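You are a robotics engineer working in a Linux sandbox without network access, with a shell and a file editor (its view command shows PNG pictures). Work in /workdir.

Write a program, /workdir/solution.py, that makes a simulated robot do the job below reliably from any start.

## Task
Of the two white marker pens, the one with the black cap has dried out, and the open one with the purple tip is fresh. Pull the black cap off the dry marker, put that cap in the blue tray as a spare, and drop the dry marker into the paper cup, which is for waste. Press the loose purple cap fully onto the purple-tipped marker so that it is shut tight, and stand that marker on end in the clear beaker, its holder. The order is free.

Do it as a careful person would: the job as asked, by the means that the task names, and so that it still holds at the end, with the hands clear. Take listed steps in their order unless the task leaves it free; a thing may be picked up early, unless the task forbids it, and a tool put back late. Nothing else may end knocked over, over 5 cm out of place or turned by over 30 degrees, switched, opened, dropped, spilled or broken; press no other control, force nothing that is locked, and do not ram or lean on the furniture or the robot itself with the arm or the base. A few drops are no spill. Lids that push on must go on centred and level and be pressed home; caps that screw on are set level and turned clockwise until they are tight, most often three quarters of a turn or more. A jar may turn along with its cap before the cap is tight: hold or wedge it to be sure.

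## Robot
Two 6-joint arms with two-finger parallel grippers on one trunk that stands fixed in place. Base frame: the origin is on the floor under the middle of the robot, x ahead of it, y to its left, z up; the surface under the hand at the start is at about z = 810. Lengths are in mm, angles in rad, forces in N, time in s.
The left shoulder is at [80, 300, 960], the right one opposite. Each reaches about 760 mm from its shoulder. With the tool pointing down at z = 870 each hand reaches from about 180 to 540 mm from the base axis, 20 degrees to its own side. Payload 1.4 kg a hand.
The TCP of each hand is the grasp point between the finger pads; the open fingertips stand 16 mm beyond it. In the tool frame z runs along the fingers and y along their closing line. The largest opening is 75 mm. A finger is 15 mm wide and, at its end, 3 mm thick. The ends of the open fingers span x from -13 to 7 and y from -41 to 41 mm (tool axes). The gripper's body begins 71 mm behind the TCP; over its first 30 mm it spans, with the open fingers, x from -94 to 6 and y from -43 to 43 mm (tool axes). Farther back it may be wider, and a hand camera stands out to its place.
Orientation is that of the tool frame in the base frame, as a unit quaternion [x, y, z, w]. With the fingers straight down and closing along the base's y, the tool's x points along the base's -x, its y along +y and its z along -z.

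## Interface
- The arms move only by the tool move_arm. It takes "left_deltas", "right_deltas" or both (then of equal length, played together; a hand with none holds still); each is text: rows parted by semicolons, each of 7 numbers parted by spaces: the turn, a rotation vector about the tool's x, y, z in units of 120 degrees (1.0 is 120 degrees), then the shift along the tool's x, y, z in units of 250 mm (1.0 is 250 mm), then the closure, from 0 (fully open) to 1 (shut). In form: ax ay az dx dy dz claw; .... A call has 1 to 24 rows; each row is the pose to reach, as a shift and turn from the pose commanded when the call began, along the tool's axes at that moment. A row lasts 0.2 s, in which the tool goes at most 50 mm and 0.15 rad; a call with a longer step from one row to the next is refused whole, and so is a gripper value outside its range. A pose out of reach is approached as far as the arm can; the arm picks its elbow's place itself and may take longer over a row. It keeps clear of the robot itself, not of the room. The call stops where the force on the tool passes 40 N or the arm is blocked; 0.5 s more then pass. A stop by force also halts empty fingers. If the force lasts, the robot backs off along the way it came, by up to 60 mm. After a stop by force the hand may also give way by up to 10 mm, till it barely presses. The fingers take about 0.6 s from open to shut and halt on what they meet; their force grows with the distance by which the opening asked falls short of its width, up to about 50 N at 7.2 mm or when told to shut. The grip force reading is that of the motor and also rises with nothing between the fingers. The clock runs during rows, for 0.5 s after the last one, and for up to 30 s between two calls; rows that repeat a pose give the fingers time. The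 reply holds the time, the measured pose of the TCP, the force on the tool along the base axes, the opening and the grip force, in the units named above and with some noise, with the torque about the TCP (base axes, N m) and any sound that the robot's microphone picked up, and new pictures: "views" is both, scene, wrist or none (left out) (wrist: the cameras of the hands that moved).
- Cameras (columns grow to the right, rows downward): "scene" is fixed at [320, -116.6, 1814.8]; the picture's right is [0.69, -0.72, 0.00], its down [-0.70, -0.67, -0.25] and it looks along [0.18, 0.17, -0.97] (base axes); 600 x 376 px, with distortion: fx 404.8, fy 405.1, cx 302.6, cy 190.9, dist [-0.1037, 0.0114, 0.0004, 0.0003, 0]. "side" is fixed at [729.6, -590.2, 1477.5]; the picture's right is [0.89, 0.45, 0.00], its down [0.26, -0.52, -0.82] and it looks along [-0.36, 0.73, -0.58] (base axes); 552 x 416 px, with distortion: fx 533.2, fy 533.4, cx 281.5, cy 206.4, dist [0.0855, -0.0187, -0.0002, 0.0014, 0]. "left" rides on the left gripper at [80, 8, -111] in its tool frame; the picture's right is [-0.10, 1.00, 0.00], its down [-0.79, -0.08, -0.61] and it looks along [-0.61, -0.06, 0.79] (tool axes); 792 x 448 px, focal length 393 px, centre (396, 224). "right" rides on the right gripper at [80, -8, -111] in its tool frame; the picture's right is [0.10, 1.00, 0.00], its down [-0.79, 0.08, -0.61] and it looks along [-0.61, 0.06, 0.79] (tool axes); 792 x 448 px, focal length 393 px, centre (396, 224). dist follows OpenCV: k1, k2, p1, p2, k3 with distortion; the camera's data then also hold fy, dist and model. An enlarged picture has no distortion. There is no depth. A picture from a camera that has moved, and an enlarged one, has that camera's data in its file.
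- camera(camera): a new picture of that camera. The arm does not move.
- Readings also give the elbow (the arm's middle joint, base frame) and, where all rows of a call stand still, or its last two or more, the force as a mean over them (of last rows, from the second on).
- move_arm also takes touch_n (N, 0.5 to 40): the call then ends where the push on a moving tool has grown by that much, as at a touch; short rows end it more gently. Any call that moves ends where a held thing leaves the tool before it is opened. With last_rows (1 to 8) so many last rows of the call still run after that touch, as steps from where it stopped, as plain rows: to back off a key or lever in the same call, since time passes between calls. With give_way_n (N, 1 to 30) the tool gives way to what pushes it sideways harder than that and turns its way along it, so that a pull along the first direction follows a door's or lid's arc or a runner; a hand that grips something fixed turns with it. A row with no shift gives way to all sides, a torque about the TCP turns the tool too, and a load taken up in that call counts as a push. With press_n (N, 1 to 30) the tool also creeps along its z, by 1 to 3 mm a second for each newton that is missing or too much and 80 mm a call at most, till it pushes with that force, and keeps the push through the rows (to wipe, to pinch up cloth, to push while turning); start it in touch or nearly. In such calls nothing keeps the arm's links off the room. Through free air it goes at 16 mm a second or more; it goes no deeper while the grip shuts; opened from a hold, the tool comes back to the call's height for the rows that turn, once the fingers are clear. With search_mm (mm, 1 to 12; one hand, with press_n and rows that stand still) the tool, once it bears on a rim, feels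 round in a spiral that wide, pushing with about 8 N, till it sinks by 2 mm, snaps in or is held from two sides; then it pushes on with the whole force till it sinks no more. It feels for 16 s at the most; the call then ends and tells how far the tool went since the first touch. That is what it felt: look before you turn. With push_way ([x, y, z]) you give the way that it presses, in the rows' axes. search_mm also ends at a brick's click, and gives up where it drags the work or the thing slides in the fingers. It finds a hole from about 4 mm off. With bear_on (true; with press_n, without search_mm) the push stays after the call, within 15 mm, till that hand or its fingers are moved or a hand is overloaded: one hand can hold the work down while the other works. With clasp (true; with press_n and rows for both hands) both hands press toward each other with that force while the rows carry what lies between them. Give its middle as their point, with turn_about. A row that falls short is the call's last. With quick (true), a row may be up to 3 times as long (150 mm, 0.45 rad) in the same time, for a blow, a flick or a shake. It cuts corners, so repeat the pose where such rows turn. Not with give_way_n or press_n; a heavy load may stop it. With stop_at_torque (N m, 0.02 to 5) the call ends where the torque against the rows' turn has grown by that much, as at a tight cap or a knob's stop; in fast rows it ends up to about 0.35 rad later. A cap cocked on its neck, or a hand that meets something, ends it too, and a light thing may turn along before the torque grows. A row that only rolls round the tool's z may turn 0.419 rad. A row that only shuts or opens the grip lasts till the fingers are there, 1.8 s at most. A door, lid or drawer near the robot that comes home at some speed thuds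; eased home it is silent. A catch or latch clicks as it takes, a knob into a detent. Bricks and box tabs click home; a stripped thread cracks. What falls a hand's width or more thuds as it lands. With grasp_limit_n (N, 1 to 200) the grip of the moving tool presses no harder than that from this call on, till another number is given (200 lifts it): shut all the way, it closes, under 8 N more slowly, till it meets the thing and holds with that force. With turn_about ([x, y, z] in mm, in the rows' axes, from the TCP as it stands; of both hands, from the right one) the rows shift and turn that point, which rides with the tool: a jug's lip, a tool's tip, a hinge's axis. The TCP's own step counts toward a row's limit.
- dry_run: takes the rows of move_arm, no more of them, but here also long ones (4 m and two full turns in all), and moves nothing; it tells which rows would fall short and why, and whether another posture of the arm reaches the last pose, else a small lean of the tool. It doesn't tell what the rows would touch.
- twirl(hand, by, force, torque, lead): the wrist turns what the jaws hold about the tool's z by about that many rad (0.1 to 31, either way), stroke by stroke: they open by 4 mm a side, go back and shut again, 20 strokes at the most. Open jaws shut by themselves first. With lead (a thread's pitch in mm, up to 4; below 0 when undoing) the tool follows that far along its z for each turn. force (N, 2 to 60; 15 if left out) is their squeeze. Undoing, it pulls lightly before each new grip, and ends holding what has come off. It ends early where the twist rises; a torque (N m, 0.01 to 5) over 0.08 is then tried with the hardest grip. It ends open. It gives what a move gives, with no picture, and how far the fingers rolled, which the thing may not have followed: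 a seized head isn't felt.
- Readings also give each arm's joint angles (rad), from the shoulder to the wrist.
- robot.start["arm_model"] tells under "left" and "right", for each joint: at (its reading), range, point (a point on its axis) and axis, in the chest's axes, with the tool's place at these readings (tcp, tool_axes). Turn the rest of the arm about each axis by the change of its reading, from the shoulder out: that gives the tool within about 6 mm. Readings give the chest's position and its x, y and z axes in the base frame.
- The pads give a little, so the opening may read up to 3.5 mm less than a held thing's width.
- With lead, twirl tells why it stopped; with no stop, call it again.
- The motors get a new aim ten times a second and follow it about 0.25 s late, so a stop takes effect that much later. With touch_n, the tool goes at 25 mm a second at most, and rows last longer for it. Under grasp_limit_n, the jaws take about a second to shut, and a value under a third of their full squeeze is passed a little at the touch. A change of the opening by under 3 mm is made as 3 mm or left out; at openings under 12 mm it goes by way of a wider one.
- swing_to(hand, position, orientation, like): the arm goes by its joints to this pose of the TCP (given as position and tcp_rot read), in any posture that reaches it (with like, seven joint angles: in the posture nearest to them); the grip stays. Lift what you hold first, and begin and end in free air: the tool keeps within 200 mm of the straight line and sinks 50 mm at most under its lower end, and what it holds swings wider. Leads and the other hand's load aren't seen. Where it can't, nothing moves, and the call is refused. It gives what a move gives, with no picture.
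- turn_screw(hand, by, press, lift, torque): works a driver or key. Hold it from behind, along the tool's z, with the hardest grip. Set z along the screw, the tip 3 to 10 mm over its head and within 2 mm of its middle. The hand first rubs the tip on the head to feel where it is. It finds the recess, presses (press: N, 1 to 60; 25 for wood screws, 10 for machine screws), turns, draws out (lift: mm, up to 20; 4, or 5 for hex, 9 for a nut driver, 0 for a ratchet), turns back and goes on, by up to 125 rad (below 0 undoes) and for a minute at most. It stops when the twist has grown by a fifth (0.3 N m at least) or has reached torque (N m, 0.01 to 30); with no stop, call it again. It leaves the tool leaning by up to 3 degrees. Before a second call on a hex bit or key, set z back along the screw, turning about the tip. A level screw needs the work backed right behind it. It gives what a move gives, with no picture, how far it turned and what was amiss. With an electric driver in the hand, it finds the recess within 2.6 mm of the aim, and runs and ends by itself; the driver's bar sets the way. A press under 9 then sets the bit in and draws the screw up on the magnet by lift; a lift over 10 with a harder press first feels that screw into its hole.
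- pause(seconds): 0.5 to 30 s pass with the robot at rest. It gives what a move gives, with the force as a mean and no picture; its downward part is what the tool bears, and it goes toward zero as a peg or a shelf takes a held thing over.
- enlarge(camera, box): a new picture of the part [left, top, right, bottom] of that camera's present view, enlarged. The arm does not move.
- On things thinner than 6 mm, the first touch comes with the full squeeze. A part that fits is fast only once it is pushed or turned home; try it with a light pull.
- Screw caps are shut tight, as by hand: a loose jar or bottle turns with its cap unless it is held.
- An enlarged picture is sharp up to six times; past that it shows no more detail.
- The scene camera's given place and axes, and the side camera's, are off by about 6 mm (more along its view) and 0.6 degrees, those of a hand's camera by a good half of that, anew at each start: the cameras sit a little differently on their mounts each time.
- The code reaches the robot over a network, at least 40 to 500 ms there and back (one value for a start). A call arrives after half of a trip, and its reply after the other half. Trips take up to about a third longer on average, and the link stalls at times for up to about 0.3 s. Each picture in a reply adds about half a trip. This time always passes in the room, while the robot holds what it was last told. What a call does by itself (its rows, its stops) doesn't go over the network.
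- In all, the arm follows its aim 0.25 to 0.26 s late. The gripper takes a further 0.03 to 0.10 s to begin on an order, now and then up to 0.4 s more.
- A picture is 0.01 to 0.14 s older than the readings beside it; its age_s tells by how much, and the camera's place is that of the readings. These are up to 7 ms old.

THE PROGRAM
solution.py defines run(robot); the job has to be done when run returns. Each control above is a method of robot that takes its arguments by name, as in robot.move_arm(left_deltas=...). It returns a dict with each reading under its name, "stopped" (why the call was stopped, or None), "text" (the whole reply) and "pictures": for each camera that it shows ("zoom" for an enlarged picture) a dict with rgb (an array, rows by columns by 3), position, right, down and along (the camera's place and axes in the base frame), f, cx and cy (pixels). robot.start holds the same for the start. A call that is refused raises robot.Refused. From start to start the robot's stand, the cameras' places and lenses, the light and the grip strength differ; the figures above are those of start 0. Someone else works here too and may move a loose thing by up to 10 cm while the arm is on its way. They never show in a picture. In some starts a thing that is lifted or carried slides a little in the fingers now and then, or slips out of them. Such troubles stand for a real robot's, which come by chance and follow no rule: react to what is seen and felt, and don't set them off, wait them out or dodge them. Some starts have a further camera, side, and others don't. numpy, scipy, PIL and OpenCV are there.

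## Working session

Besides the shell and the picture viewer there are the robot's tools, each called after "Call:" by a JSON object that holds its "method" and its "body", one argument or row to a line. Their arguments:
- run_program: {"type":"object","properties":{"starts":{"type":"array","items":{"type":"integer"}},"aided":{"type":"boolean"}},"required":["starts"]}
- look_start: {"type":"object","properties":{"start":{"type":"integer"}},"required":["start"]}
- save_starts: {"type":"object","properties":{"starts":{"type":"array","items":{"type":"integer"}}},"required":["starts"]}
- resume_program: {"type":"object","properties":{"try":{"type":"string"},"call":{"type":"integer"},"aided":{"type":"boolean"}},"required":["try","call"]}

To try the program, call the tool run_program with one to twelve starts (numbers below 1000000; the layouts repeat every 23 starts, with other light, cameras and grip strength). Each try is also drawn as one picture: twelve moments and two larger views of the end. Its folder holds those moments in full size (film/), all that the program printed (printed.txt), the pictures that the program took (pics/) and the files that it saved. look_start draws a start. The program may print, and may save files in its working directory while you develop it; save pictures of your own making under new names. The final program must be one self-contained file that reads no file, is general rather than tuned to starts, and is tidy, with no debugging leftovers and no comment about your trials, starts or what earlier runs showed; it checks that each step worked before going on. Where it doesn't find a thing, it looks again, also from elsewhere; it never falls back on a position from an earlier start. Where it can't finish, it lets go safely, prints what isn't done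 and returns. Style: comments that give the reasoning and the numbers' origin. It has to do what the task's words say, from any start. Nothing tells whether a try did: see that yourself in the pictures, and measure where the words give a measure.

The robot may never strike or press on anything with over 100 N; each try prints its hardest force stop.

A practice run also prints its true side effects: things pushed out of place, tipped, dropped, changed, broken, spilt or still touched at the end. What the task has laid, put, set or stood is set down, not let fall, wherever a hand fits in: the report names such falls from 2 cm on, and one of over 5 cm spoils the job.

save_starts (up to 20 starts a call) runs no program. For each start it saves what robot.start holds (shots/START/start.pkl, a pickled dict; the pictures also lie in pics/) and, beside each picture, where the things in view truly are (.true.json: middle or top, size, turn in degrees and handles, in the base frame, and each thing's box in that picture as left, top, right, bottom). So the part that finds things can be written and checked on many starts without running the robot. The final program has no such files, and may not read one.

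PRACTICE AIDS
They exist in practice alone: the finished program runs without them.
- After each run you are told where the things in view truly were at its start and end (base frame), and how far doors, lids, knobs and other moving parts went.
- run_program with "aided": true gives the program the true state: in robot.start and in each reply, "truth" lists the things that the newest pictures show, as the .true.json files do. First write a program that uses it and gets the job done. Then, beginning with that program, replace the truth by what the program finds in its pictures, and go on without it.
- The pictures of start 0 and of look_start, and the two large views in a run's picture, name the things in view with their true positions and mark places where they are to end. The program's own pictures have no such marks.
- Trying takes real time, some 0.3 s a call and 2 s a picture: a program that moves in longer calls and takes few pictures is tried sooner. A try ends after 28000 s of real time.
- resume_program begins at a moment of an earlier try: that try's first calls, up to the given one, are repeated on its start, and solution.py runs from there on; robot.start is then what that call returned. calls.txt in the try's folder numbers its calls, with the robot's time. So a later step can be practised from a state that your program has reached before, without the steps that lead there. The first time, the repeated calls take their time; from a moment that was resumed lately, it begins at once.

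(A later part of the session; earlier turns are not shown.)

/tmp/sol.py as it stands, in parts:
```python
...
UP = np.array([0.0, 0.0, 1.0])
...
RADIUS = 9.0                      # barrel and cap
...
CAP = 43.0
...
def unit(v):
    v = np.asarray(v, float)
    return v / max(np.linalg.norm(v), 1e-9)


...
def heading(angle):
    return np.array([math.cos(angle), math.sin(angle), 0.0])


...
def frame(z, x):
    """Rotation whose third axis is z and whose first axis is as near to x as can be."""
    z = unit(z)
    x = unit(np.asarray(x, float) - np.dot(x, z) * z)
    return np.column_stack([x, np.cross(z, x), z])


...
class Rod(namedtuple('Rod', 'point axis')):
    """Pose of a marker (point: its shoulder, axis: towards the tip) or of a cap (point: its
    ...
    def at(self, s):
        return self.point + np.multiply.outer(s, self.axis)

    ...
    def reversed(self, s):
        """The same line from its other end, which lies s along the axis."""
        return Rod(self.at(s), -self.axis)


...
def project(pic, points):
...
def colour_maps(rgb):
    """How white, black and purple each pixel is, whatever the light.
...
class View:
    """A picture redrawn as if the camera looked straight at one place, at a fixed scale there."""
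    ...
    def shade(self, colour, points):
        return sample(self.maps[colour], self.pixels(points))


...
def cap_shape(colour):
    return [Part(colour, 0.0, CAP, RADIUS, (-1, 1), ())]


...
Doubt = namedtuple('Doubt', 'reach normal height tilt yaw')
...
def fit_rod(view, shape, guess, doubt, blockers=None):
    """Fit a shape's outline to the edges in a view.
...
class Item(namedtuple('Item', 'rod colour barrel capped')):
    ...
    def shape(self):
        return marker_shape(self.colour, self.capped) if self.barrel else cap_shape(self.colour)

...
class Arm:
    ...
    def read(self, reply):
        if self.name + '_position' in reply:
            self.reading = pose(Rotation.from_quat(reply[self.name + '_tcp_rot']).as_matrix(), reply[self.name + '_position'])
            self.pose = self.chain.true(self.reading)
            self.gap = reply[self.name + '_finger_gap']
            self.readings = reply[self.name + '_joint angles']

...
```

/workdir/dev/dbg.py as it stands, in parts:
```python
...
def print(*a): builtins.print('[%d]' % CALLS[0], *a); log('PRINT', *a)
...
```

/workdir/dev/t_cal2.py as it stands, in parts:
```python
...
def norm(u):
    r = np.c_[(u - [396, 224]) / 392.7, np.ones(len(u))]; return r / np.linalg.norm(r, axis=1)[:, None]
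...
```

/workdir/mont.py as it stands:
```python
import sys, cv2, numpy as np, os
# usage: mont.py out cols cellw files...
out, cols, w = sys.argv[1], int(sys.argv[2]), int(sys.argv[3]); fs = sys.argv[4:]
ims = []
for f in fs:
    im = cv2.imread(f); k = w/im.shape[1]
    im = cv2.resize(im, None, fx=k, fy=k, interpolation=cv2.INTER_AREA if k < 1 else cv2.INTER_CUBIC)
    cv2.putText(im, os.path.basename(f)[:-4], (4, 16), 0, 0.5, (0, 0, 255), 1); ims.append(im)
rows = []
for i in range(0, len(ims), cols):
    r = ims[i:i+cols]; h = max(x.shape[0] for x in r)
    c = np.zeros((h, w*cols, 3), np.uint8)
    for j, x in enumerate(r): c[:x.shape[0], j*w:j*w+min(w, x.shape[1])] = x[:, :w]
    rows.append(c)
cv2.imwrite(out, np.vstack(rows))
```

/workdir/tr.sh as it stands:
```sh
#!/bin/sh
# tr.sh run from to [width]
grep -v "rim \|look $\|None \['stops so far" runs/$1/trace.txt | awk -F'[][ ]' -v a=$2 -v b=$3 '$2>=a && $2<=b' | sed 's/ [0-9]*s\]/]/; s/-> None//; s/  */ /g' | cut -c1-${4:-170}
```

```bash
cd /workdir; grep -n "measure" runs/024_start3/trace.txt | head -3 | cut -c1-150; ./tr.sh 024_start3 270 290 330 | grep "plan_meeting\|look\|sight" | sed 's/cup:.*tray:/../'; python mont.py v/m.png 4 320 runs/024_start2/fit04[2-4].png runs/024_start2/fit04[7-9].png runs/024_start3/fit06[0-9].png
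```

```text
264:[284 874s]   measure  !! the right camera does not show marker and cap clearly
286:[296 934s]   measure  !! the right camera does not show marker and cap clearly
308:[310 998s]   measure  !! the right camera does not show marker and cap clearly
[278] /look tray:[556. 434. 880.] [ 88. 127.] cup:[621. 112. 922.] beaker:[ 562. -168. 940.] black marker:black marker+ [471.2 130.9 818.8] [ 0. -1. 0.] fit#65
[278] plan_meeting left purple marker [55. 0. 8.] [ 1. -0. 0.] right purple cap [27.4 0. 4.3] [-0.98 0. 0.17] [467.52 10. 810. ] 1 -> left:T[470. 87.3 932.2] z[ 0.43 -0.38 -0.82] x[-0.17 -0.93 0.34] right:T[451.1 11.1 954.4] z[ 0.92 -0.39 -0.1 ] x[ 0.33 0.87 -0.36] 
[290] /look tray:[556. 434. 880.] [ 88. 127.] black marker:black marker+ [471.2 130.9 818.8] [ 0. -1. 0.] cup:[621. 112. 922.] beaker:[ 561. -169. 940.] fit#66
[290] plan_meeting left purple marker [55. 0. 8.] [ 1. -0. 0.] right purple cap [27.4 0. 4.3] [-0.98 0. 0.17] [467.52 10. 810. ] 1 -> left:T[488.6 125.1 900.4] z[ 0.4 -0.02 -0.92] x[-0.02 -1. 0.01] right:T[481.4 43.9 895.3] z[ 0.98 -0.19 -0.11] x[ 0.19 0.98 -0.03] 
```

View /workdir/v/m.png

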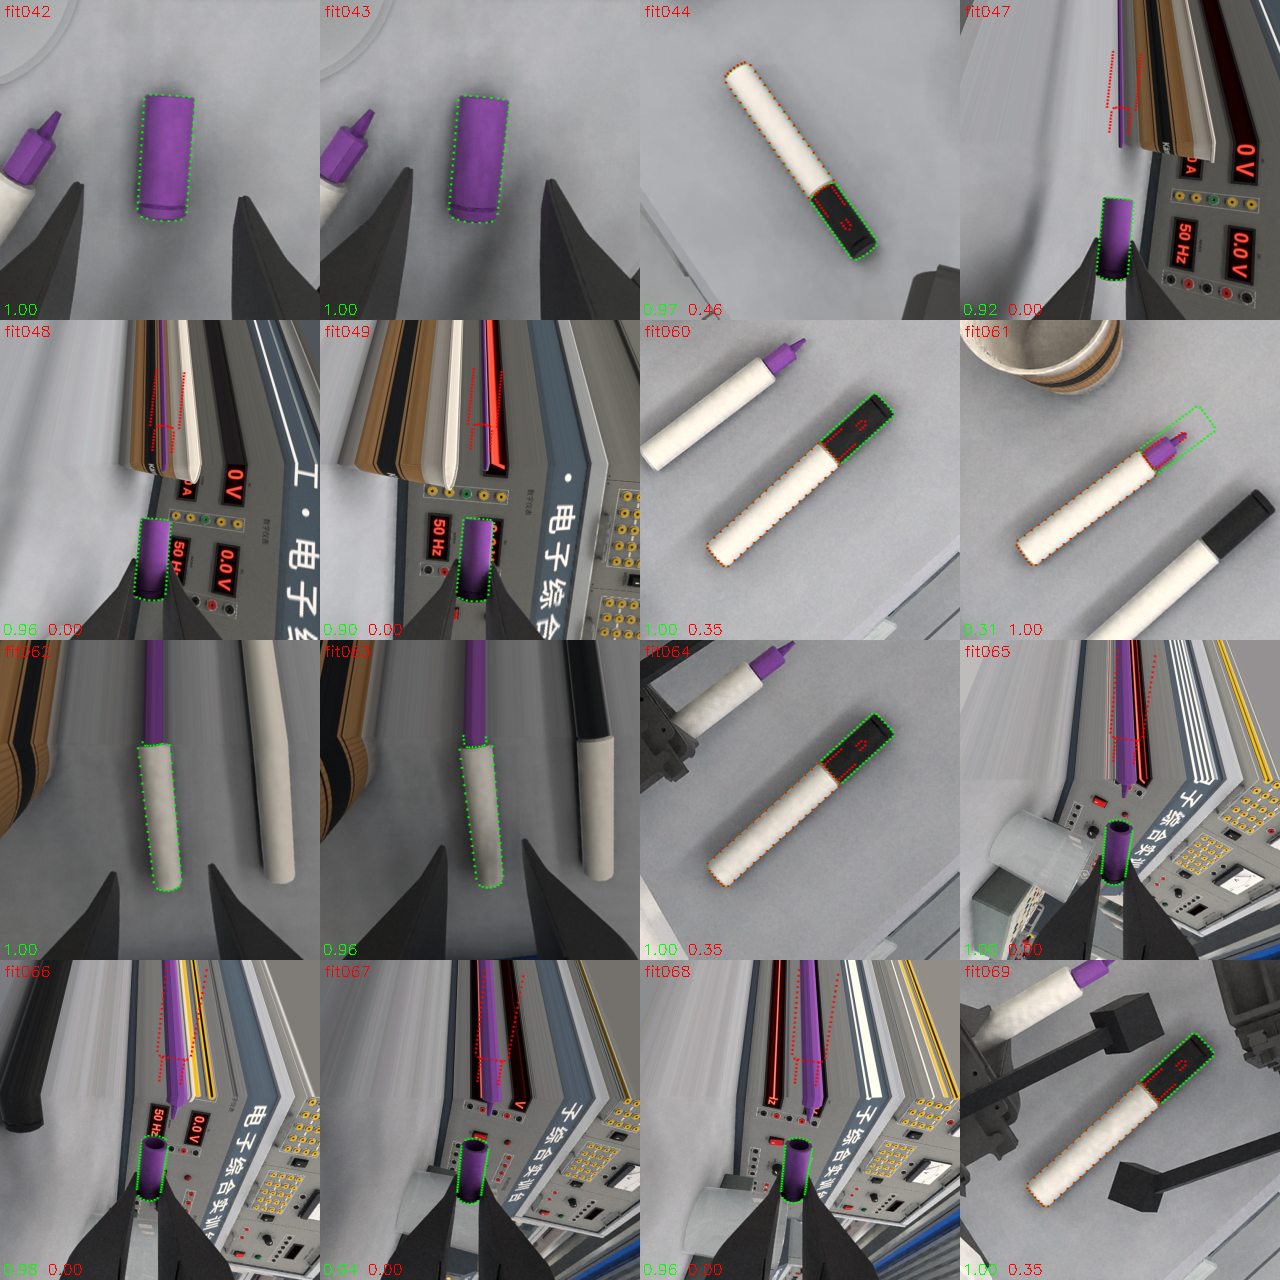

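```bash
cd /workdir && ./tr.sh 024_start1 77 112 260 | grep -v "TRUE\|route" | sed 's/cup:.*tray:/../' | head -24; echo; ./tr.sh 024_start1 203 292 260 | grep -v "TRUE\|route" | sed 's/cup:.*tray:/../' | head -32
```

```text
[77] travel right T[ 391.5 -250. 960. ] z[ 0.2 0.46 -0.87] x[-0.35 -0.79 -0.5 ] !! the purple cap slipped out of the fingers
[77] /stand_by !! the purple cap slipped out of the fingers
[77] /pick !! the purple cap slipped out of the fingers
[77] PRINT Setback: the purple cap slipped out of the fingers
[77] recover 
[77] stand_by left
[78] stand_by right
[80] travel right T[ 168.2 -512.2 975. ] z[ 0.09 -0.15 -0.98] x[-0.49 0.85 -0.17] off 4.0
[87] /look ..[498. 342. 880.] [86. 92.] black marker:black marker+ [419.3 79.6 819. ] [ 0.01 -1. -0. ] purple marker:purple marker [ 451.1 -169.5 819. ] [ 0.01 -1. 0. ] purple cap:purple cap [ 370.9 -121.6 810. 
[87] plan_grasps purple cap [ 370.9 -121.6 810. ] [-0. 0. 1.] [1: right .. right] [1: 29 .. 29] -> [76: grasp(right turn 135 lean 30 s 22 o 42) .. grasp(right turn 300 lean 40 s 22 o 32)] 
[87] plan_grasps purple marker [ 451.1 -169.5 819. ] [ 0.01 -1. 0. ] [1: left .. left] [3: -68 .. -42] -> [16: grasp(left turn 180 lean 38 s -68 o 42) .. grasp(left turn 180 lean 30 s -55 o 32)] 
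[87] pick purple cap [ 370.9 -121.6 810. ] [-0. 0. 1.] grasp(right turn 135 lean 30 s 22 o 42)
[87] stand_by left
[90] travel right T[ 365.2 -116. 895.3] z[ 0.35 -0.35 -0.87] x[-0.61 0.61 -0.5 ] off 0.9
[94] sight right purple cap [ 370.9 -121.6 810. ] [-0. 0. 1.] -> purple cap [ 369.1 -123. 810. ] [-0. 0. 1.] fit#42
[97] sight right purple cap [ 369.1 -123. 810. ] [-0. 0. 1.] -> purple cap [ 370.2 -123.8 810. ] [-0. 0. 1.] fit#43
[100] grip right 0 16.8 [ 363.19 -118.87 843.57]
[107] /look ..[498. 342. 880.] [86. 92.] black marker:black marker+ [419.3 79.6 819. ] [ 0.01 -1. -0. ] purple marker:purple marker [ 451.1 -169.5 819. ] [ 0.01 -1. 0. ] fit#46
[107] plan_grasps purple marker [ 451.1 -169.5 819. ] [ 0.01 -1. 0. ] [1: left .. left] [3: -68 .. -42] -> [16: grasp(left turn 180 lean 38 s -68 o 42) .. grasp(left turn 180 lean 30 s -55 o 32)] 
[107] pick purple marker [ 451.1 -169.5 819. ] [ 0.01 -1. 0. ] grasp(left turn 180 lean 38 s -68 o 42)
[107] stand_by right
[108] PRINT CHAOS drop purple cap True [ 374. -165. 891.] [0.1 0. 1. ]
[109] TEXT None ['heard: thud, thud']
[111] gap 0.0

[203] travel left T[460.8 93.7 999.2] z[ 0.45 -0. -0.89] x[-0.19 -0.98 -0.09] !! the black marker slipped out of the fingers
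[203] /take_barrel !! the black marker slipped out of the fingers
[203] PRINT Setback: the black marker slipped out of the fingers
[203] recover 
[203] stand_by left
[204] travel left T[168.9 504. 975. ] z[ 0.09 0.15 -0.98] x[-0.49 -0.85 -0.17] off 3.5
[204] stand_by right
[213] travel left T[ 378.9 296.2 1020. ] z[ 0.42 0. -0.91] x[-0.91 -0. -0.42] 20 off 4.8
[216] travel left T[168.9 504. 975. ] z[ 0.09 0.15 -0.98] x[-0.49 -0.85 -0.17] off 3.6
[218] travel left T[ 319.2 106.9 1020. ] z[ 0.35 -0.24 -0.91] x[-0.74 0.52 -0.42] 20 off 3.5
[222] travel left T[168.9 504. 975. ] z[ 0.09 0.15 -0.98] x[-0.49 -0.85 -0.17] off 2.8
[223] travel left T[ 348. 435.6 1020. ] z[ 0.38 0.18 -0.91] x[-0.82 -0.38 -0.42] 20 off 4.9
[226] travel left T[168.9 504. 975. ] z[ 0.09 0.15 -0.98] x[-0.49 -0.85 -0.17] off 2.6
[227] travel right T[ 378.2 -304.3 1020. ] z[ 0.42 -0. -0.91] x[-0.91 0. -0.42] 20 off 4.1
[230] travel right T[ 168.2 -512.2 975. ] z[ 0.09 -0.15 -0.98] x[-0.49 0.85 -0.17] off 3.6
[232] travel right T[ 318.5 -115.1 1020. ] z[ 0.35 0.24 -0.91] x[-0.74 -0.52 -0.42] 20 off 3.0
[236] travel right T[ 168.2 -512.2 975. ] z[ 0.09 -0.15 -0.98] x[-0.49 0.85 -0.17] off 3.0
[237] travel right T[ 347.2 -443.8 1020. ] z[ 0.38 -0.18 -0.91] x[-0.82 0.38 -0.42] 20 off 4.8
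[240] travel right T[ 168.2 -512.2 975. ] z[ 0.09 -0.15 -0.98] x[-0.49 0.85 -0.17] off 2.7
[240] /look ..[498. 342. 880.] [86. 92.] black marker:black marker+ [398.5 174.8 819. ] [0.81 0.58 0. ] purple marker:purple marker [ 451.1 -169.5 818.9] [ 0.01 -1. 0. ] fit#54
[240] plan_grasps black marker+ [398.5 174.8 819. ] [0.81 0.58 0. ] [1: left .. left] [1: 24 .. 24] -> [8: grasp(left turn 180 lean 38 s 24 o 42) .. grasp(left turn 180 lean 45 s 24 o 32)] 
[240] pick black marker+ [398.5 174.8 819. ] [0.81 0.58 0. ] grasp(left turn 180 lean 38 s 24 o 42)
[240] stand_by right
[243] travel left T[410. 183. 877.9] z[ 0.5 0.36 -0.79] x[-0.64 -0.46 -0.62] off 1.9
[246] sight left black marker+ [398.5 174.8 819. ] [0.81 0.58 0. ] !! the left camera does not see the place
[247] /pick !! the left camera does not see the place
[247] PRINT Setback: the left camera does not see the place
[247] recover 
[248] stand_by left
[250] travel left T[168.9 504. 975. ] z[ 0.09 0.15 -0.98] x[-0.49 -0.85 -0.17] off 4.4
[250] stand_by right
[259] travel left T[ 378.9 296.2 1020. ] z[ 0.42 0. -0.91] x[-0.91 -0. -0.42] 20 off 5.2
```

```bash
cd /workdir && ./tr.sh 024_start3 81 205 230 | grep -v "TRUE\|route\|sight.*->\|recover" | sed 's/cup:.*tray:/../' | head -48; ./tr.sh 024_start0 106 250 230 | grep "plan_\|hand_over\|enter\|PRINT\|holds" | head -20
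```

```text
[81] travel right T[ 442.5 -200. 960. ] z[ 0.15 0.48 -0.87] x[-0.26 -0.83 -0.5 ] !! the purple cap slipped out of the fingers
[81] /stand_by !! the purple cap slipped out of the fingers
[81] /pick !! the purple cap slipped out of the fingers
[81] PRINT Setback: the purple cap slipped out of the fingers
[81] stand_by left
[82] stand_by right
[84] travel right T[ 190.2 -508.3 975. ] z[ 0.09 -0.15 -0.98] x[-0.49 0.85 -0.17] off 2.5
[91] /look ..[556. 434. 880.] [128. 88.] black marker:black marker+ [471.1 130.8 819. ] [ 0. -1. 0.] purple marker:purple marker [ 500.8 -119.5 819. ] [ 0. -1. -0.] purple cap:purp
[91] plan_grasps purple cap [475.4 19.7 819. ] [0.91 0.41 0. ] [1: right .. right] [1: 29 .. 29] -> 
[91] plan_grasps purple marker [ 500.8 -119.5 819. ] [ 0. -1. -0.] [1: left .. left] [3: -68 .. -42] -> [10: grasp(left turn 180 lean 38 s -68 o 42) .. grasp(left turn 180 lean 45 s -42 o 32)] 
[91] plan_grasps purple cap [475.4 19.7 819. ] [0.91 0.41 0. ] [1: left .. left] [1: 29 .. 29] -> 
[91] plan_grasps purple marker [ 500.8 -119.5 819. ] [ 0. -1. -0.] [1: right .. right] [3: -68 .. -42] -> 
[91] relocate purple cap [475.4 19.7 819. ] [0.91 0.41 0. ]
[91] plan_grasps purple cap [475.4 19.7 819. ] [0.91 0.41 0. ] [1: 21.50 .. 21.50] -> [16: grasp(right turn 180 lean 20 s 22 o 42) .. grasp(right turn 180 lean 45 s 22 o 32)] 
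[91] pick purple cap [475.4 19.7 819. ] [0.91 0.41 0. ] grasp(right turn 180 lean 20 s 22 o 42)
[91] stand_by left
[94] travel right T[490.1 26.3 878.4] z[ 0.31 0.14 -0.94] x[-0.86 -0.38 -0.34] off 1.5
[106] lower right 15 [499.78 30. 833.28] lag [0.17 1.98 7.74] F [8.1 5.6 0.8]
[107] grip right 0 17.1 [500.27 29.82 831.95]
[109] put_aside right
[109] plan_laying right purple cap [18.3 0. 3.4] [-0.94 0. 0.34] [14: [467.52 10. 810. ] .. [ 507.52 -120. 810. ]] 810.00 -> T[462.5 7.1 829. ] z[ 0.32 0.19 -0.93] x[-0.8 -0.46 -0.37] 
[109] stand_by left
[111] travel right T[462.5 7.1 879. ] z[ 0.32 0.19 -0.93] x[-0.8 -0.46 -0.37] off 2.5
[120] lower right 22 [463.64 7.65 831. ] lag [ 1.8 0.74 15.3 ] F [2.8 1.8 5.9]
[121] grip right 32 31.9 [462.85 7.83 831.92]
[124] travel right T[ 190.2 -508.3 975. ] z[ 0.09 -0.15 -0.98] x[-0.49 0.85 -0.17] off 4.1
[132] /look ..[556. 434. 880.] [ 88. 127.] black marker:black marker+ [471.1 130.9 818.9] [ 0. -1. 0.] purple marker:purple marker [ 500.6 -118.4 819. ] [ 0. -1. -0.] purple cap:pu
[132] plan_grasps purple cap [439.5 -4.1 819. ] [ 0.87 0.49 -0. ] [1: right .. right] [1: 29 .. 29] -> [2: grasp(right turn 180 lean 10 s 29 o 42) .. grasp(right turn 180 lean 10 s 29 o 32)] 
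[132] plan_grasps purple marker [ 500.6 -118.4 819. ] [ 0. -1. -0.] [1: left .. left] [3: -68 .. -42] -> [12: grasp(left turn 180 lean 38 s -68 o 42) .. grasp(left turn 180 lean 30 s -68 o 32)] 
[132] pick purple cap [439.5 -4.1 819. ] [ 0.87 0.49 -0. ] grasp(right turn 180 lean 10 s 29 o 42)
[132] stand_by left
[135] travel right T[462.3 8.8 878. ] z[ 0.15 0.09 -0.98] x[-0.86 -0.48 -0.17] off 2.7
[139] sight right purple cap [439.5 -4.1 819. ] [ 0.87 0.49 -0. ] !! the purple cap lies the other way round
[140] /pick !! the purple cap lies the other way round
[140] PRINT Setback: the purple cap lies the other way round
[140] stand_by left
[140] stand_by right
[142] travel right T[ 190.2 -508.3 975. ] z[ 0.09 -0.15 -0.98] x[-0.49 0.85 -0.17] off 0.8
[149] /look ..[556. 434. 880.] [ 88. 127.] black marker:black marker+ [471.1 130.9 818.9] [ 0. -1. 0.] purple marker:purple marker [ 500.8 -119.5 819. ] [ 0. -1. -0.] purple cap:pu
[149] plan_grasps purple cap [439.4 -4. 819. ] [ 0.87 0.49 -0. ] [1: right .. right] [1: 29 .. 29] -> [2: grasp(right turn 180 lean 10 s 29 o 42) .. grasp(right turn 180 lean 10 s 29 o 32)] 
[149] plan_grasps purple marker [ 500.8 -119.5 819. ] [ 0. -1. -0.] [1: left .. left] [3: -68 .. -42] -> [10: grasp(left turn 180 lean 38 s -68 o 42) .. grasp(left turn 180 lean 45 s -42 o 32)] 
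[149] pick purple cap [439.4 -4. 819. ] [ 0.87 0.49 -0. ] grasp(right turn 180 lean 10 s 29 o 42)
[149] stand_by left
[152] travel right T[462.3 8.8 878. ] z[ 0.15 0.08 -0.98] x[-0.86 -0.48 -0.17] off 2.7
[166] lower right 15 [468.87 14.41 831.56] lag [-0.67 -0.73 5.55] F [7.9 6.3 4.4]
[167] grip right 0 17.1 [468.56 15.52 831.35]
[173] /look purple marker:purple marker [ 500.8 -119.5 819. ] [ 0. -1. -0.] ..[556. 434. 880.] [ 88. 127.] black marker:black marker+ [471.2 130.9 818.9] [ 0. -1. 0.] fit#53
[173] plan_grasps purple marker [ 500.8 -119.5 819. ] [ 0. -1. -0.] [1: left .. left] [3: -68 .. -42] -> [10: grasp(left turn 180 lean 38 s -68 o 42) .. grasp(left turn 180 lean 45 s -42 o 32)] 
[106] PRINT Setback: the purple marker slipped out of the fingers
[113] plan_grasps purple marker [497.5 102.6 819. ] [-0.05 -1. 0. ] [1: left .. left] [3: -68 .. -42] -> [11: grasp(left turn 0 lean 0 s -68 o 32) .. grasp(left turn 0 lean 20 s -68 o 32)] 
[135] plan_meeting left purple marker [68. 0. 8.] [1. 0. 0.] right purple cap [10.7 0. 34.6] [-0.5 -0. -0.87] [466.56 10. 810. ] 1 -> left:T[485.6 154.2 911.5] z[ 0.49 -0.15 -0.86] x[-0.11 -0.99 0.11] right:T[469.8 51.8 915.8] z[ 
[171] enter 0.00 -> True 
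[179] holds -> 
[184] plan_insertion right purple marker+ [13.5 0.6 32.8] [-0.49 -0. -0.87] beaker 
[184] hand_over right left
[190] plan_insertion left purple marker+ [66.3 -1.4 2.2] [1. 0. 0.01] beaker 
[190] plan_laying left purple marker+ [66.3 -1.4 2.2] [1. 0. 0.01] [14: [466.56 10. 810. ] .. [ 506.56 -120. 810. ]] 810.00 -> T[430.4 -12.5 826. ] z[-0. -0. -1.] x[0.87 0.5 0. ] 
[214] plan_grasps purple marker+ [489.4 19.7 819. ] [0.87 0.5 0. ] [1: right .. right] [2: -76 .. 28] -> [16: grasp(right turn 180 lean 10 s -76 o 42) .. grasp(right turn 180 lean 45 s 28 o 32)] 
[214] plan_insertion right purple marker+ [-76. 0. 22.5] [-0.98 0. 0.17] beaker 
[214] plan_insertion right purple marker+ [-73.3 -0. 36.7] [-0.94 0. 0.34] beaker 
[214] plan_insertion right purple marker+ [-68.1 -0. 50.1] [-0.87 0. 0.5 ] beaker 
[214] plan_insertion right purple marker+ [22. -0. -1.9] [-0.87 0. 0.5 ] beaker 
[214] plan_insertion right purple marker+ [-62.2 0. 59.9] [-0.79 0. 0.62] beaker 
[214] plan_insertion right purple marker+ [19.8 0. -4.1] [-0.79 0. 0.62] beaker 
[214] plan_insertion right purple marker+ [-55.9 0. 67.6] [-0.71 0. 0.71] beaker 
[214] plan_insertion right purple marker+ [17.6 -0. -6. ] [-0.71 0. 0.71] beaker 
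[214] plan_grasps purple marker+ [489.4 19.7 819. ] [0.87 0.5 0. ] [1: left .. left] [2: -76 .. 28] -> [32: grasp(left turn 180 lean 20 s -76 o 42) .. grasp(left turn 0 lean -30 s 28 o 32)] 
[214] plan_insertion left purple marker+ [-73.3 -0. 36.7] [-0.94 0. 0.34] beaker 
```

```bash
cd /workdir && cat > dev/t_groove.py <<'EOF'
"""Groove scores both ways for lying purple caps in saved zoom pictures."""
import sys, json, glob, re
sys.path.insert(0, '/tmp')
from sol import *
np.set_printoptions(precision=2, suppress=True, linewidth=200)
def load(f):
    pic = {k: np.array(v) if isinstance(v, list) else v for k, v in json.load(open(f)).items()}
    pic['rgb'] = np.ascontiguousarray(cv2.imread(f[:-4] + 'png')[:, :, ::-1]).astype(np.float32)
    return pic
def groove(view, rod):
    arc = RADIUS * np.array([heading(a) for a in np.linspace(-0.7, 0.7, 7)]) @ frame(rod.axis, view.eye - rod.point).T
    profile = view.shade('white', rod.at(np.arange(CAP - 8.5, CAP - 0.9, 0.25))[:, None] + arc).mean(1)
    return (np.minimum(profile[:-12], profile[12:]) - profile[6:-6]).max()
tiles = []
for run in ('024_start2', '024_start3'):
    rods = {m for m in re.findall(r'sight \w+ purple cap \[([^\]]*)\] \[([^\]]*)\]', open(f'runs/{run}/trace.txt').read())}
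    rods = [Rod(*[np.array(x.split(), float) for x in m]) for m in rods]
    rods = [Rod(r.point, unit(r.axis)) for r in rods if abs(r.axis[2]) < 0.5]
    for f in sorted(glob.glob(f'runs/{run}/pics/*zoom.json')):
        pic = load(f); H, W = pic['rgb'].shape[:2]
        near = [r for r in rods if np.linalg.norm(project(pic, r.at(21)) - [W / 2, H / 2]) < 110]
        if not near or (colour_maps(pic['rgb'])['purple'] > 0.2).sum() < 1500: continue
        r = near[0]; view = View(pic, r.at(21), 113)
        fit = fit_rod(view, cap_shape('purple'), r, Doubt(24, UP, 0.3 if pic['position'][2] > 1600 else 8, 0.06, 0.11))
        if fit.quality < 0.7: continue
        print(run, f[-14:-10], 'over' if pic['position'][2] > 1600 else 'hand', 'q %.2f' % fit.quality, 'groove %.3f reversed %.3f' % (groove(view, fit.rod), groove(view, fit.rod.reversed(CAP))), 'cos %.2f' % (unit(view.eye - r.at(21)) @ fit.rod.axis))
        tiles.append(cv2.resize(np.clip(view.rgb[90:-90, 90:-90], 0, 255).astype(np.uint8), (200, 200)))
tiles += [tiles[0] * 0] * (-len(tiles) % 6)
cv2.imwrite('v/m.png', np.vstack([np.hstack(tiles[k:k + 6]) for k in range(0, len(tiles), 6)])[:, :, ::-1])
EOF
python dev/t_groove.py
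```

```text
024_start2 /106 over q 1.00 groove 0.302 reversed 0.002 cos 0.06
024_start2 /113 hand q 1.00 groove 0.217 reversed 0.005 cos -0.15
024_start2 /116 hand q 1.00 groove 0.167 reversed 0.003 cos -0.16
024_start2 /233 over q 1.00 groove 0.223 reversed 0.005 cos -0.12
024_start2 /241 hand q 1.00 groove 0.103 reversed -0.001 cos -0.52
024_start2 /245 hand q 1.00 groove 0.034 reversed 0.000 cos -0.57
024_start3 /120 hand q 1.00 groove 0.027 reversed -0.001 cos -0.64
024_start3 /123 hand q 1.00 groove 0.009 reversed -0.003 cos -0.69
024_start3 /157 over q 1.00 groove 0.246 reversed -0.002 cos -0.12
024_start3 /164 hand q 1.00 groove -0.000 reversed 0.002 cos -0.50
024_start3 /174 over q 1.00 groove 0.231 reversed 0.001 cos -0.12
024_start3 /181 hand q 1.00 groove 0.037 reversed -0.001 cos -0.50
024_start3 /183 hand q 1.00 groove -0.000 reversed -0.003 cos -0.53
```

View /workdir/v/m.png

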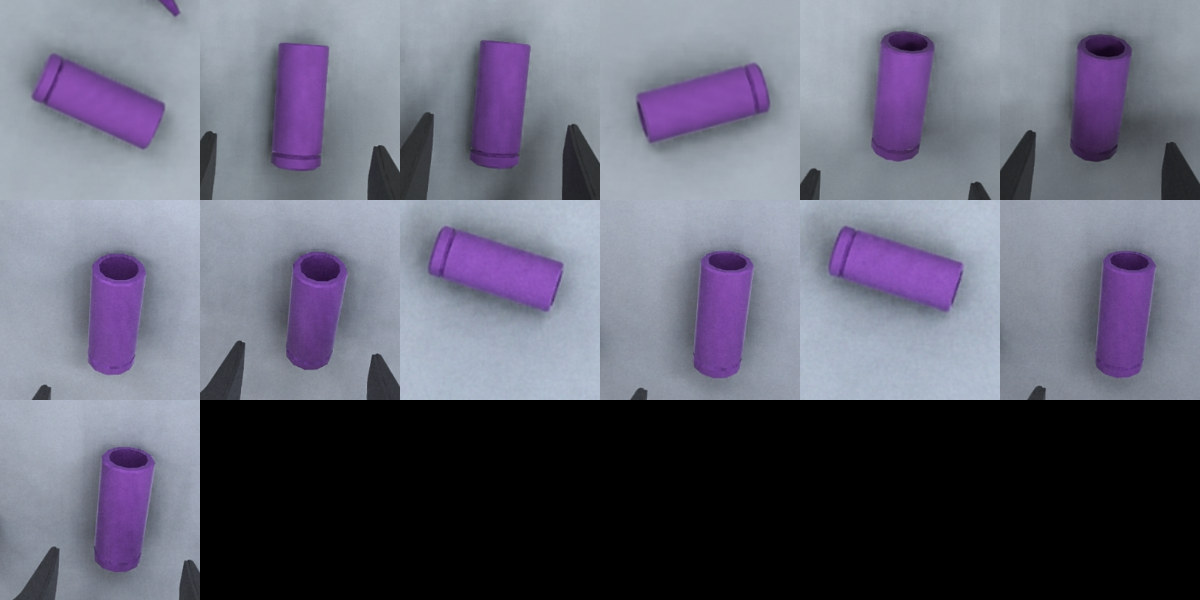

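```bash
cd /workdir && wc -l src/* && cat src/a_head.py src/d_world.py
```

```text
   133 src/a_head.py
   283 src/b_vision.py
   139 src/c_survey.py
   141 src/d_world.py
   194 src/e_arm.py
   190 src/f_body.py
   142 src/fz_calibrate.py
   134 src/g_plan.py
   226 src/h_couple.py
   150 src/i_lookout.py
   494 src/j_job.py
  2226 total
"""Uncap and bin the dry marker, keep its cap, cap the fresh marker and stand it in the beaker.

Lengths are in mm, angles in rad, forces in N; places are in the base frame unless noted.
"""
import contextlib
import copy
import functools
import itertools
import math
from collections import namedtuple

import cv2
import numpy as np
from scipy import ndimage
from scipy.spatial.distance import cdist
from scipy.spatial.transform import Rotation

DESK = 810.0                      # height of the desk top, from the robot's description
UP = np.array([0.0, 0.0, 1.0])
deg = math.radians

# Sizes of the things, measured in enlarged pictures.
RADIUS = 9.0                      # barrel and cap
BARREL = 90.5                     # white part, from the butt to the shoulder
NECK, NECK_RADIUS = 16.5, 6.0     # coloured part that the cap slides over
NIB = 27.5                        # shoulder to the point of the felt tip
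CAP = 43.0
VESSELS = {'cup': (112.0, 44.0, 31.0), 'beaker': (130.0, 50.0, 50.0)}     # height, radius of rim and of foot
TRAY_HEIGHT = 70.0
FLOORS = {'cup': 8.0, 'beaker': 4.0, 'tray': 3.0}                         # inner floor over the desk
HOMES = {'purple marker': 'beaker', 'black cap': 'tray', 'black marker': 'cup'}


class Setback(Exception):
    """A step did not work out; the caller tidies up, looks again and goes on from what it sees."""


class Halted(Setback):
    """A move ended before its goal: by force, or at the end of the arm's reach."""


# ---------------------------------------------------------------- geometry

def unit(v):
    v = np.asarray(v, float)
    return v / max(np.linalg.norm(v), 1e-9)


def flat(v):
    return unit([v[0], v[1], 0.0])


def heading(angle):
    return np.array([math.cos(angle), math.sin(angle), 0.0])


def angle_between(u, v):
    return math.acos(np.clip(unit(u) @ unit(v), -1, 1))


def rot(vector):
    return cv2.Rodrigues(np.asarray(vector, float))[0]


def rotvec(R):
    return Rotation.from_matrix(R).as_rotvec()


def frame(z, x):
    """Rotation whose third axis is z and whose first axis is as near to x as can be."""
    z = unit(z)
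    x = unit(np.asarray(x, float) - np.dot(x, z) * z)
    return np.column_stack([x, np.cross(z, x), z])


def pose(R, p):
    T = np.eye(4)
    T[:3, :3], T[:3, 3] = R, p
    return T


def inverse(T):
    return pose(T[:3, :3].T, -T[:3, :3].T @ T[:3, 3])


def apply(T, points):
    return np.asarray(points, float) @ T[:3, :3].T + T[:3, 3]


def shifted(T, shift):
    return pose(T[:3, :3], T[:3, 3] + shift)


def apart(A, B):
    """Distance and angle between two poses."""
    return np.linalg.norm(A[:3, 3] - B[:3, 3]), np.linalg.norm(rotvec(A[:3, :3].T @ B[:3, :3]))


def between(A, B, t):
    turn = rotvec(A[:3, :3].T @ B[:3, :3])
    return pose(A[:3, :3] @ rot(turn * t), A[:3, 3] + (B[:3, 3] - A[:3, 3]) * t)


def leaning(camera_side, lean):
    """Hand orientation: fingers down and tilted by lean away from the side that the camera is on."""
    h, c, s = flat(camera_side), math.cos(lean), math.sin(lean)
    return frame(-UP * c - h * s, h * c - UP * s)


class Rod(namedtuple('Rod', 'point axis')):
    """Pose of a marker (point: its shoulder, axis: towards the tip) or of a cap (point: its
    mouth, axis: towards the shut end). A cap that is home has the same Rod as its marker."""

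    def at(self, s):
        return self.point + np.multiply.outer(s, self.axis)

    def moved(self, T):
        return Rod(apply(T, self.point), T[:3, :3] @ self.axis)

    def shifted(self, shift):
        return Rod(self.point + shift, self.axis)

    def reversed(self, s):
        """The same line from its other end, which lies s along the axis."""
        return Rod(self.at(s), -self.axis)


def hand_for(held, goal, closing):
    """Hand pose that brings a held Rod (tool frame) to goal, the fingers closing along closing."""
    R = frame(goal.axis, closing) @ frame(held.axis, [0, 1, 0]).T
    return pose(R, goal.point - R @ held.point)


# ---------------------------------------------------------------- what stands on the desk

class Vessel(namedtuple('Vessel', 'centre radius foot')):
    """An upright round container: the middle and radius of its rim, and the radius of its foot."""

    def distance(self, points, hollow=False):
        over = points[:, 2] - self.centre[2]
        wall = np.interp(points[:, 2], [DESK, self.centre[2]], [self.foot, self.radius])
        aside = np.linalg.norm(points[:, :2] - self.centre[:2], axis=1)
        aside = np.maximum(aside - self.radius - 1, wall - 3 - aside if hollow else 0)
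        return np.hypot(np.maximum(aside, 0), np.maximum(over, 0))

    def contains(self, point):
        return bool(np.linalg.norm((point - self.centre)[:2]) < self.radius)

    def marks(self):
        return self.centre + self.radius * np.array([heading(angle) for angle in np.arange(12) * np.pi / 6])

    def shifted(self, shift):
        return self._replace(centre=self.centre + shift)


class Tray(namedtuple('Tray', 'centre axes half')):
    """An open box: the middle of its rim, the directions of its sides (rows) and their half lengths."""

    def distance(self, points, hollow=False):
        beyond = np.abs((points - self.centre) @ self.axes.T) - self.half
        aside = np.linalg.norm(np.maximum(beyond, 0), axis=1)
        if hollow:
            aside = np.maximum(aside, -beyond.max(1) - 6)
        return np.hypot(aside, np.maximum(points[:, 2] - self.centre[2], 0))

    def contains(self, point):
        return bool((np.abs(self.axes @ (point - self.centre)) < self.half).all())

    def marks(self):
        return self.centre + np.array(list(itertools.product((-1, 0, 1), repeat=2))) * self.half @ self.axes

    def shifted(self, shift):
        return self._replace(centre=self.centre + shift)


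class Item(namedtuple('Item', 'rod colour barrel capped')):
    """A marker (barrel is true), with or without its cap, or a loose cap."""

    @property
    def name(self):
        return self.colour + (' marker' if self.barrel else ' cap')

    @property
    def span(self):
        return (-BARREL if self.barrel else 0.0), (CAP if self.capped else NIB)

    @property
    def shape(self):
        return marker_shape(self.colour, self.capped) if self.barrel else cap_shape(self.colour)

    @property
    def centre(self):
        return self.rod.at(sum(self.span) / 2)

    @property
    def standing(self):
        return abs(self.rod.axis[2]) > 0.7

    @property
    def by_cap(self):
        """Of a held thing: whether the fingers are on its cap."""
        return self.capped and self.rod.point @ self.rod.axis < 0

    def balls(self):
        """Centres and radii of balls that fill the thing."""
        start, stop = self.span[0] + RADIUS, self.span[1] - RADIUS
        centres = self.rod.at(np.linspace(start, stop, int((stop - start) / 9) + 2))
        return centres, np.full(len(centres), RADIUS)

    def distance(self, points, hollow=False):
        s = np.clip((points - self.rod.point) @ self.rod.axis, self.span[0] + 6, self.span[1] - 6)
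        return np.linalg.norm(points - self.rod.at(s), axis=1) - RADIUS

    def marks(self):
        return self.balls()[0]

    def lowest(self):
        return self.rod.at(np.array(self.span))[:, 2].min() - RADIUS * math.hypot(*self.rod.axis[:2])

    def placed(self, rod):
        return self._replace(rod=rod)

    def shifted(self, shift):
        return self.placed(self.rod.shifted(shift))


class World:
    """What is known to stand on the desk, by name."""

    def __init__(self):
        self.things = {}
        self.bounds = None                        # least and greatest x and y at which things have been seen

    def extend(self):
        marks = np.vstack([thing.marks()[:, :2] for thing in self.things.values()] + [self.bounds] * (self.bounds is not None))
        self.bounds = np.array([marks.min(0), marks.max(0)])

    def covers(self, points):
        """Which points lie about where the job's things are, and so on the desk rather than on other gear."""
        if self.bounds is None:
            return np.ones(points.shape[:-1], bool)
        return ((points[..., :2] > self.bounds[0] - [160, 80]) & (points[..., :2] < self.bounds[1] + [60, 80])).all(-1)

    def surroundings(self, points):
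        """Distances to what is not part of the job.

        The beam that carries the arms reaches about 150 mm ahead and up to z = 900. The desk is only
        known to be free where the job's things are: behind them rises the console, and to either side
        stands other gear, up to 110 mm high.
        """
        x, y, z = points.T
        gaps = [np.hypot(np.maximum(x - 150, 0), np.maximum(z - 900, 0))]
        if self.bounds is not None:
            (front, right), (back, left) = self.bounds
            beyond = np.maximum([front + 15 - x, np.minimum(y - right, left - y) + 15, z - DESK - 110], 0)
            gaps += [back + 45 - x, np.linalg.norm(beyond, axis=0)]
        return gaps

    def clearance(self, balls, skip=(), hollow=None, desk=True):
        centres, radii = balls
        gaps = self.surroundings(centres) + [centres[:, 2] - DESK] * desk
        gaps += [thing.distance(centres, name == hollow) for name, thing in self.things.items() if name not in skip]
        return float((np.min(gaps, 0) - radii).min())


def joined(*sets):
    return np.vstack([centres for centres, _ in sets]), np.concatenate([radii for _, radii in sets])


def separation(one, other):
    """Least distance between two sets of balls."""
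    return float((cdist(one[0], other[0]) - one[1][:, None] - other[1]).min())
```

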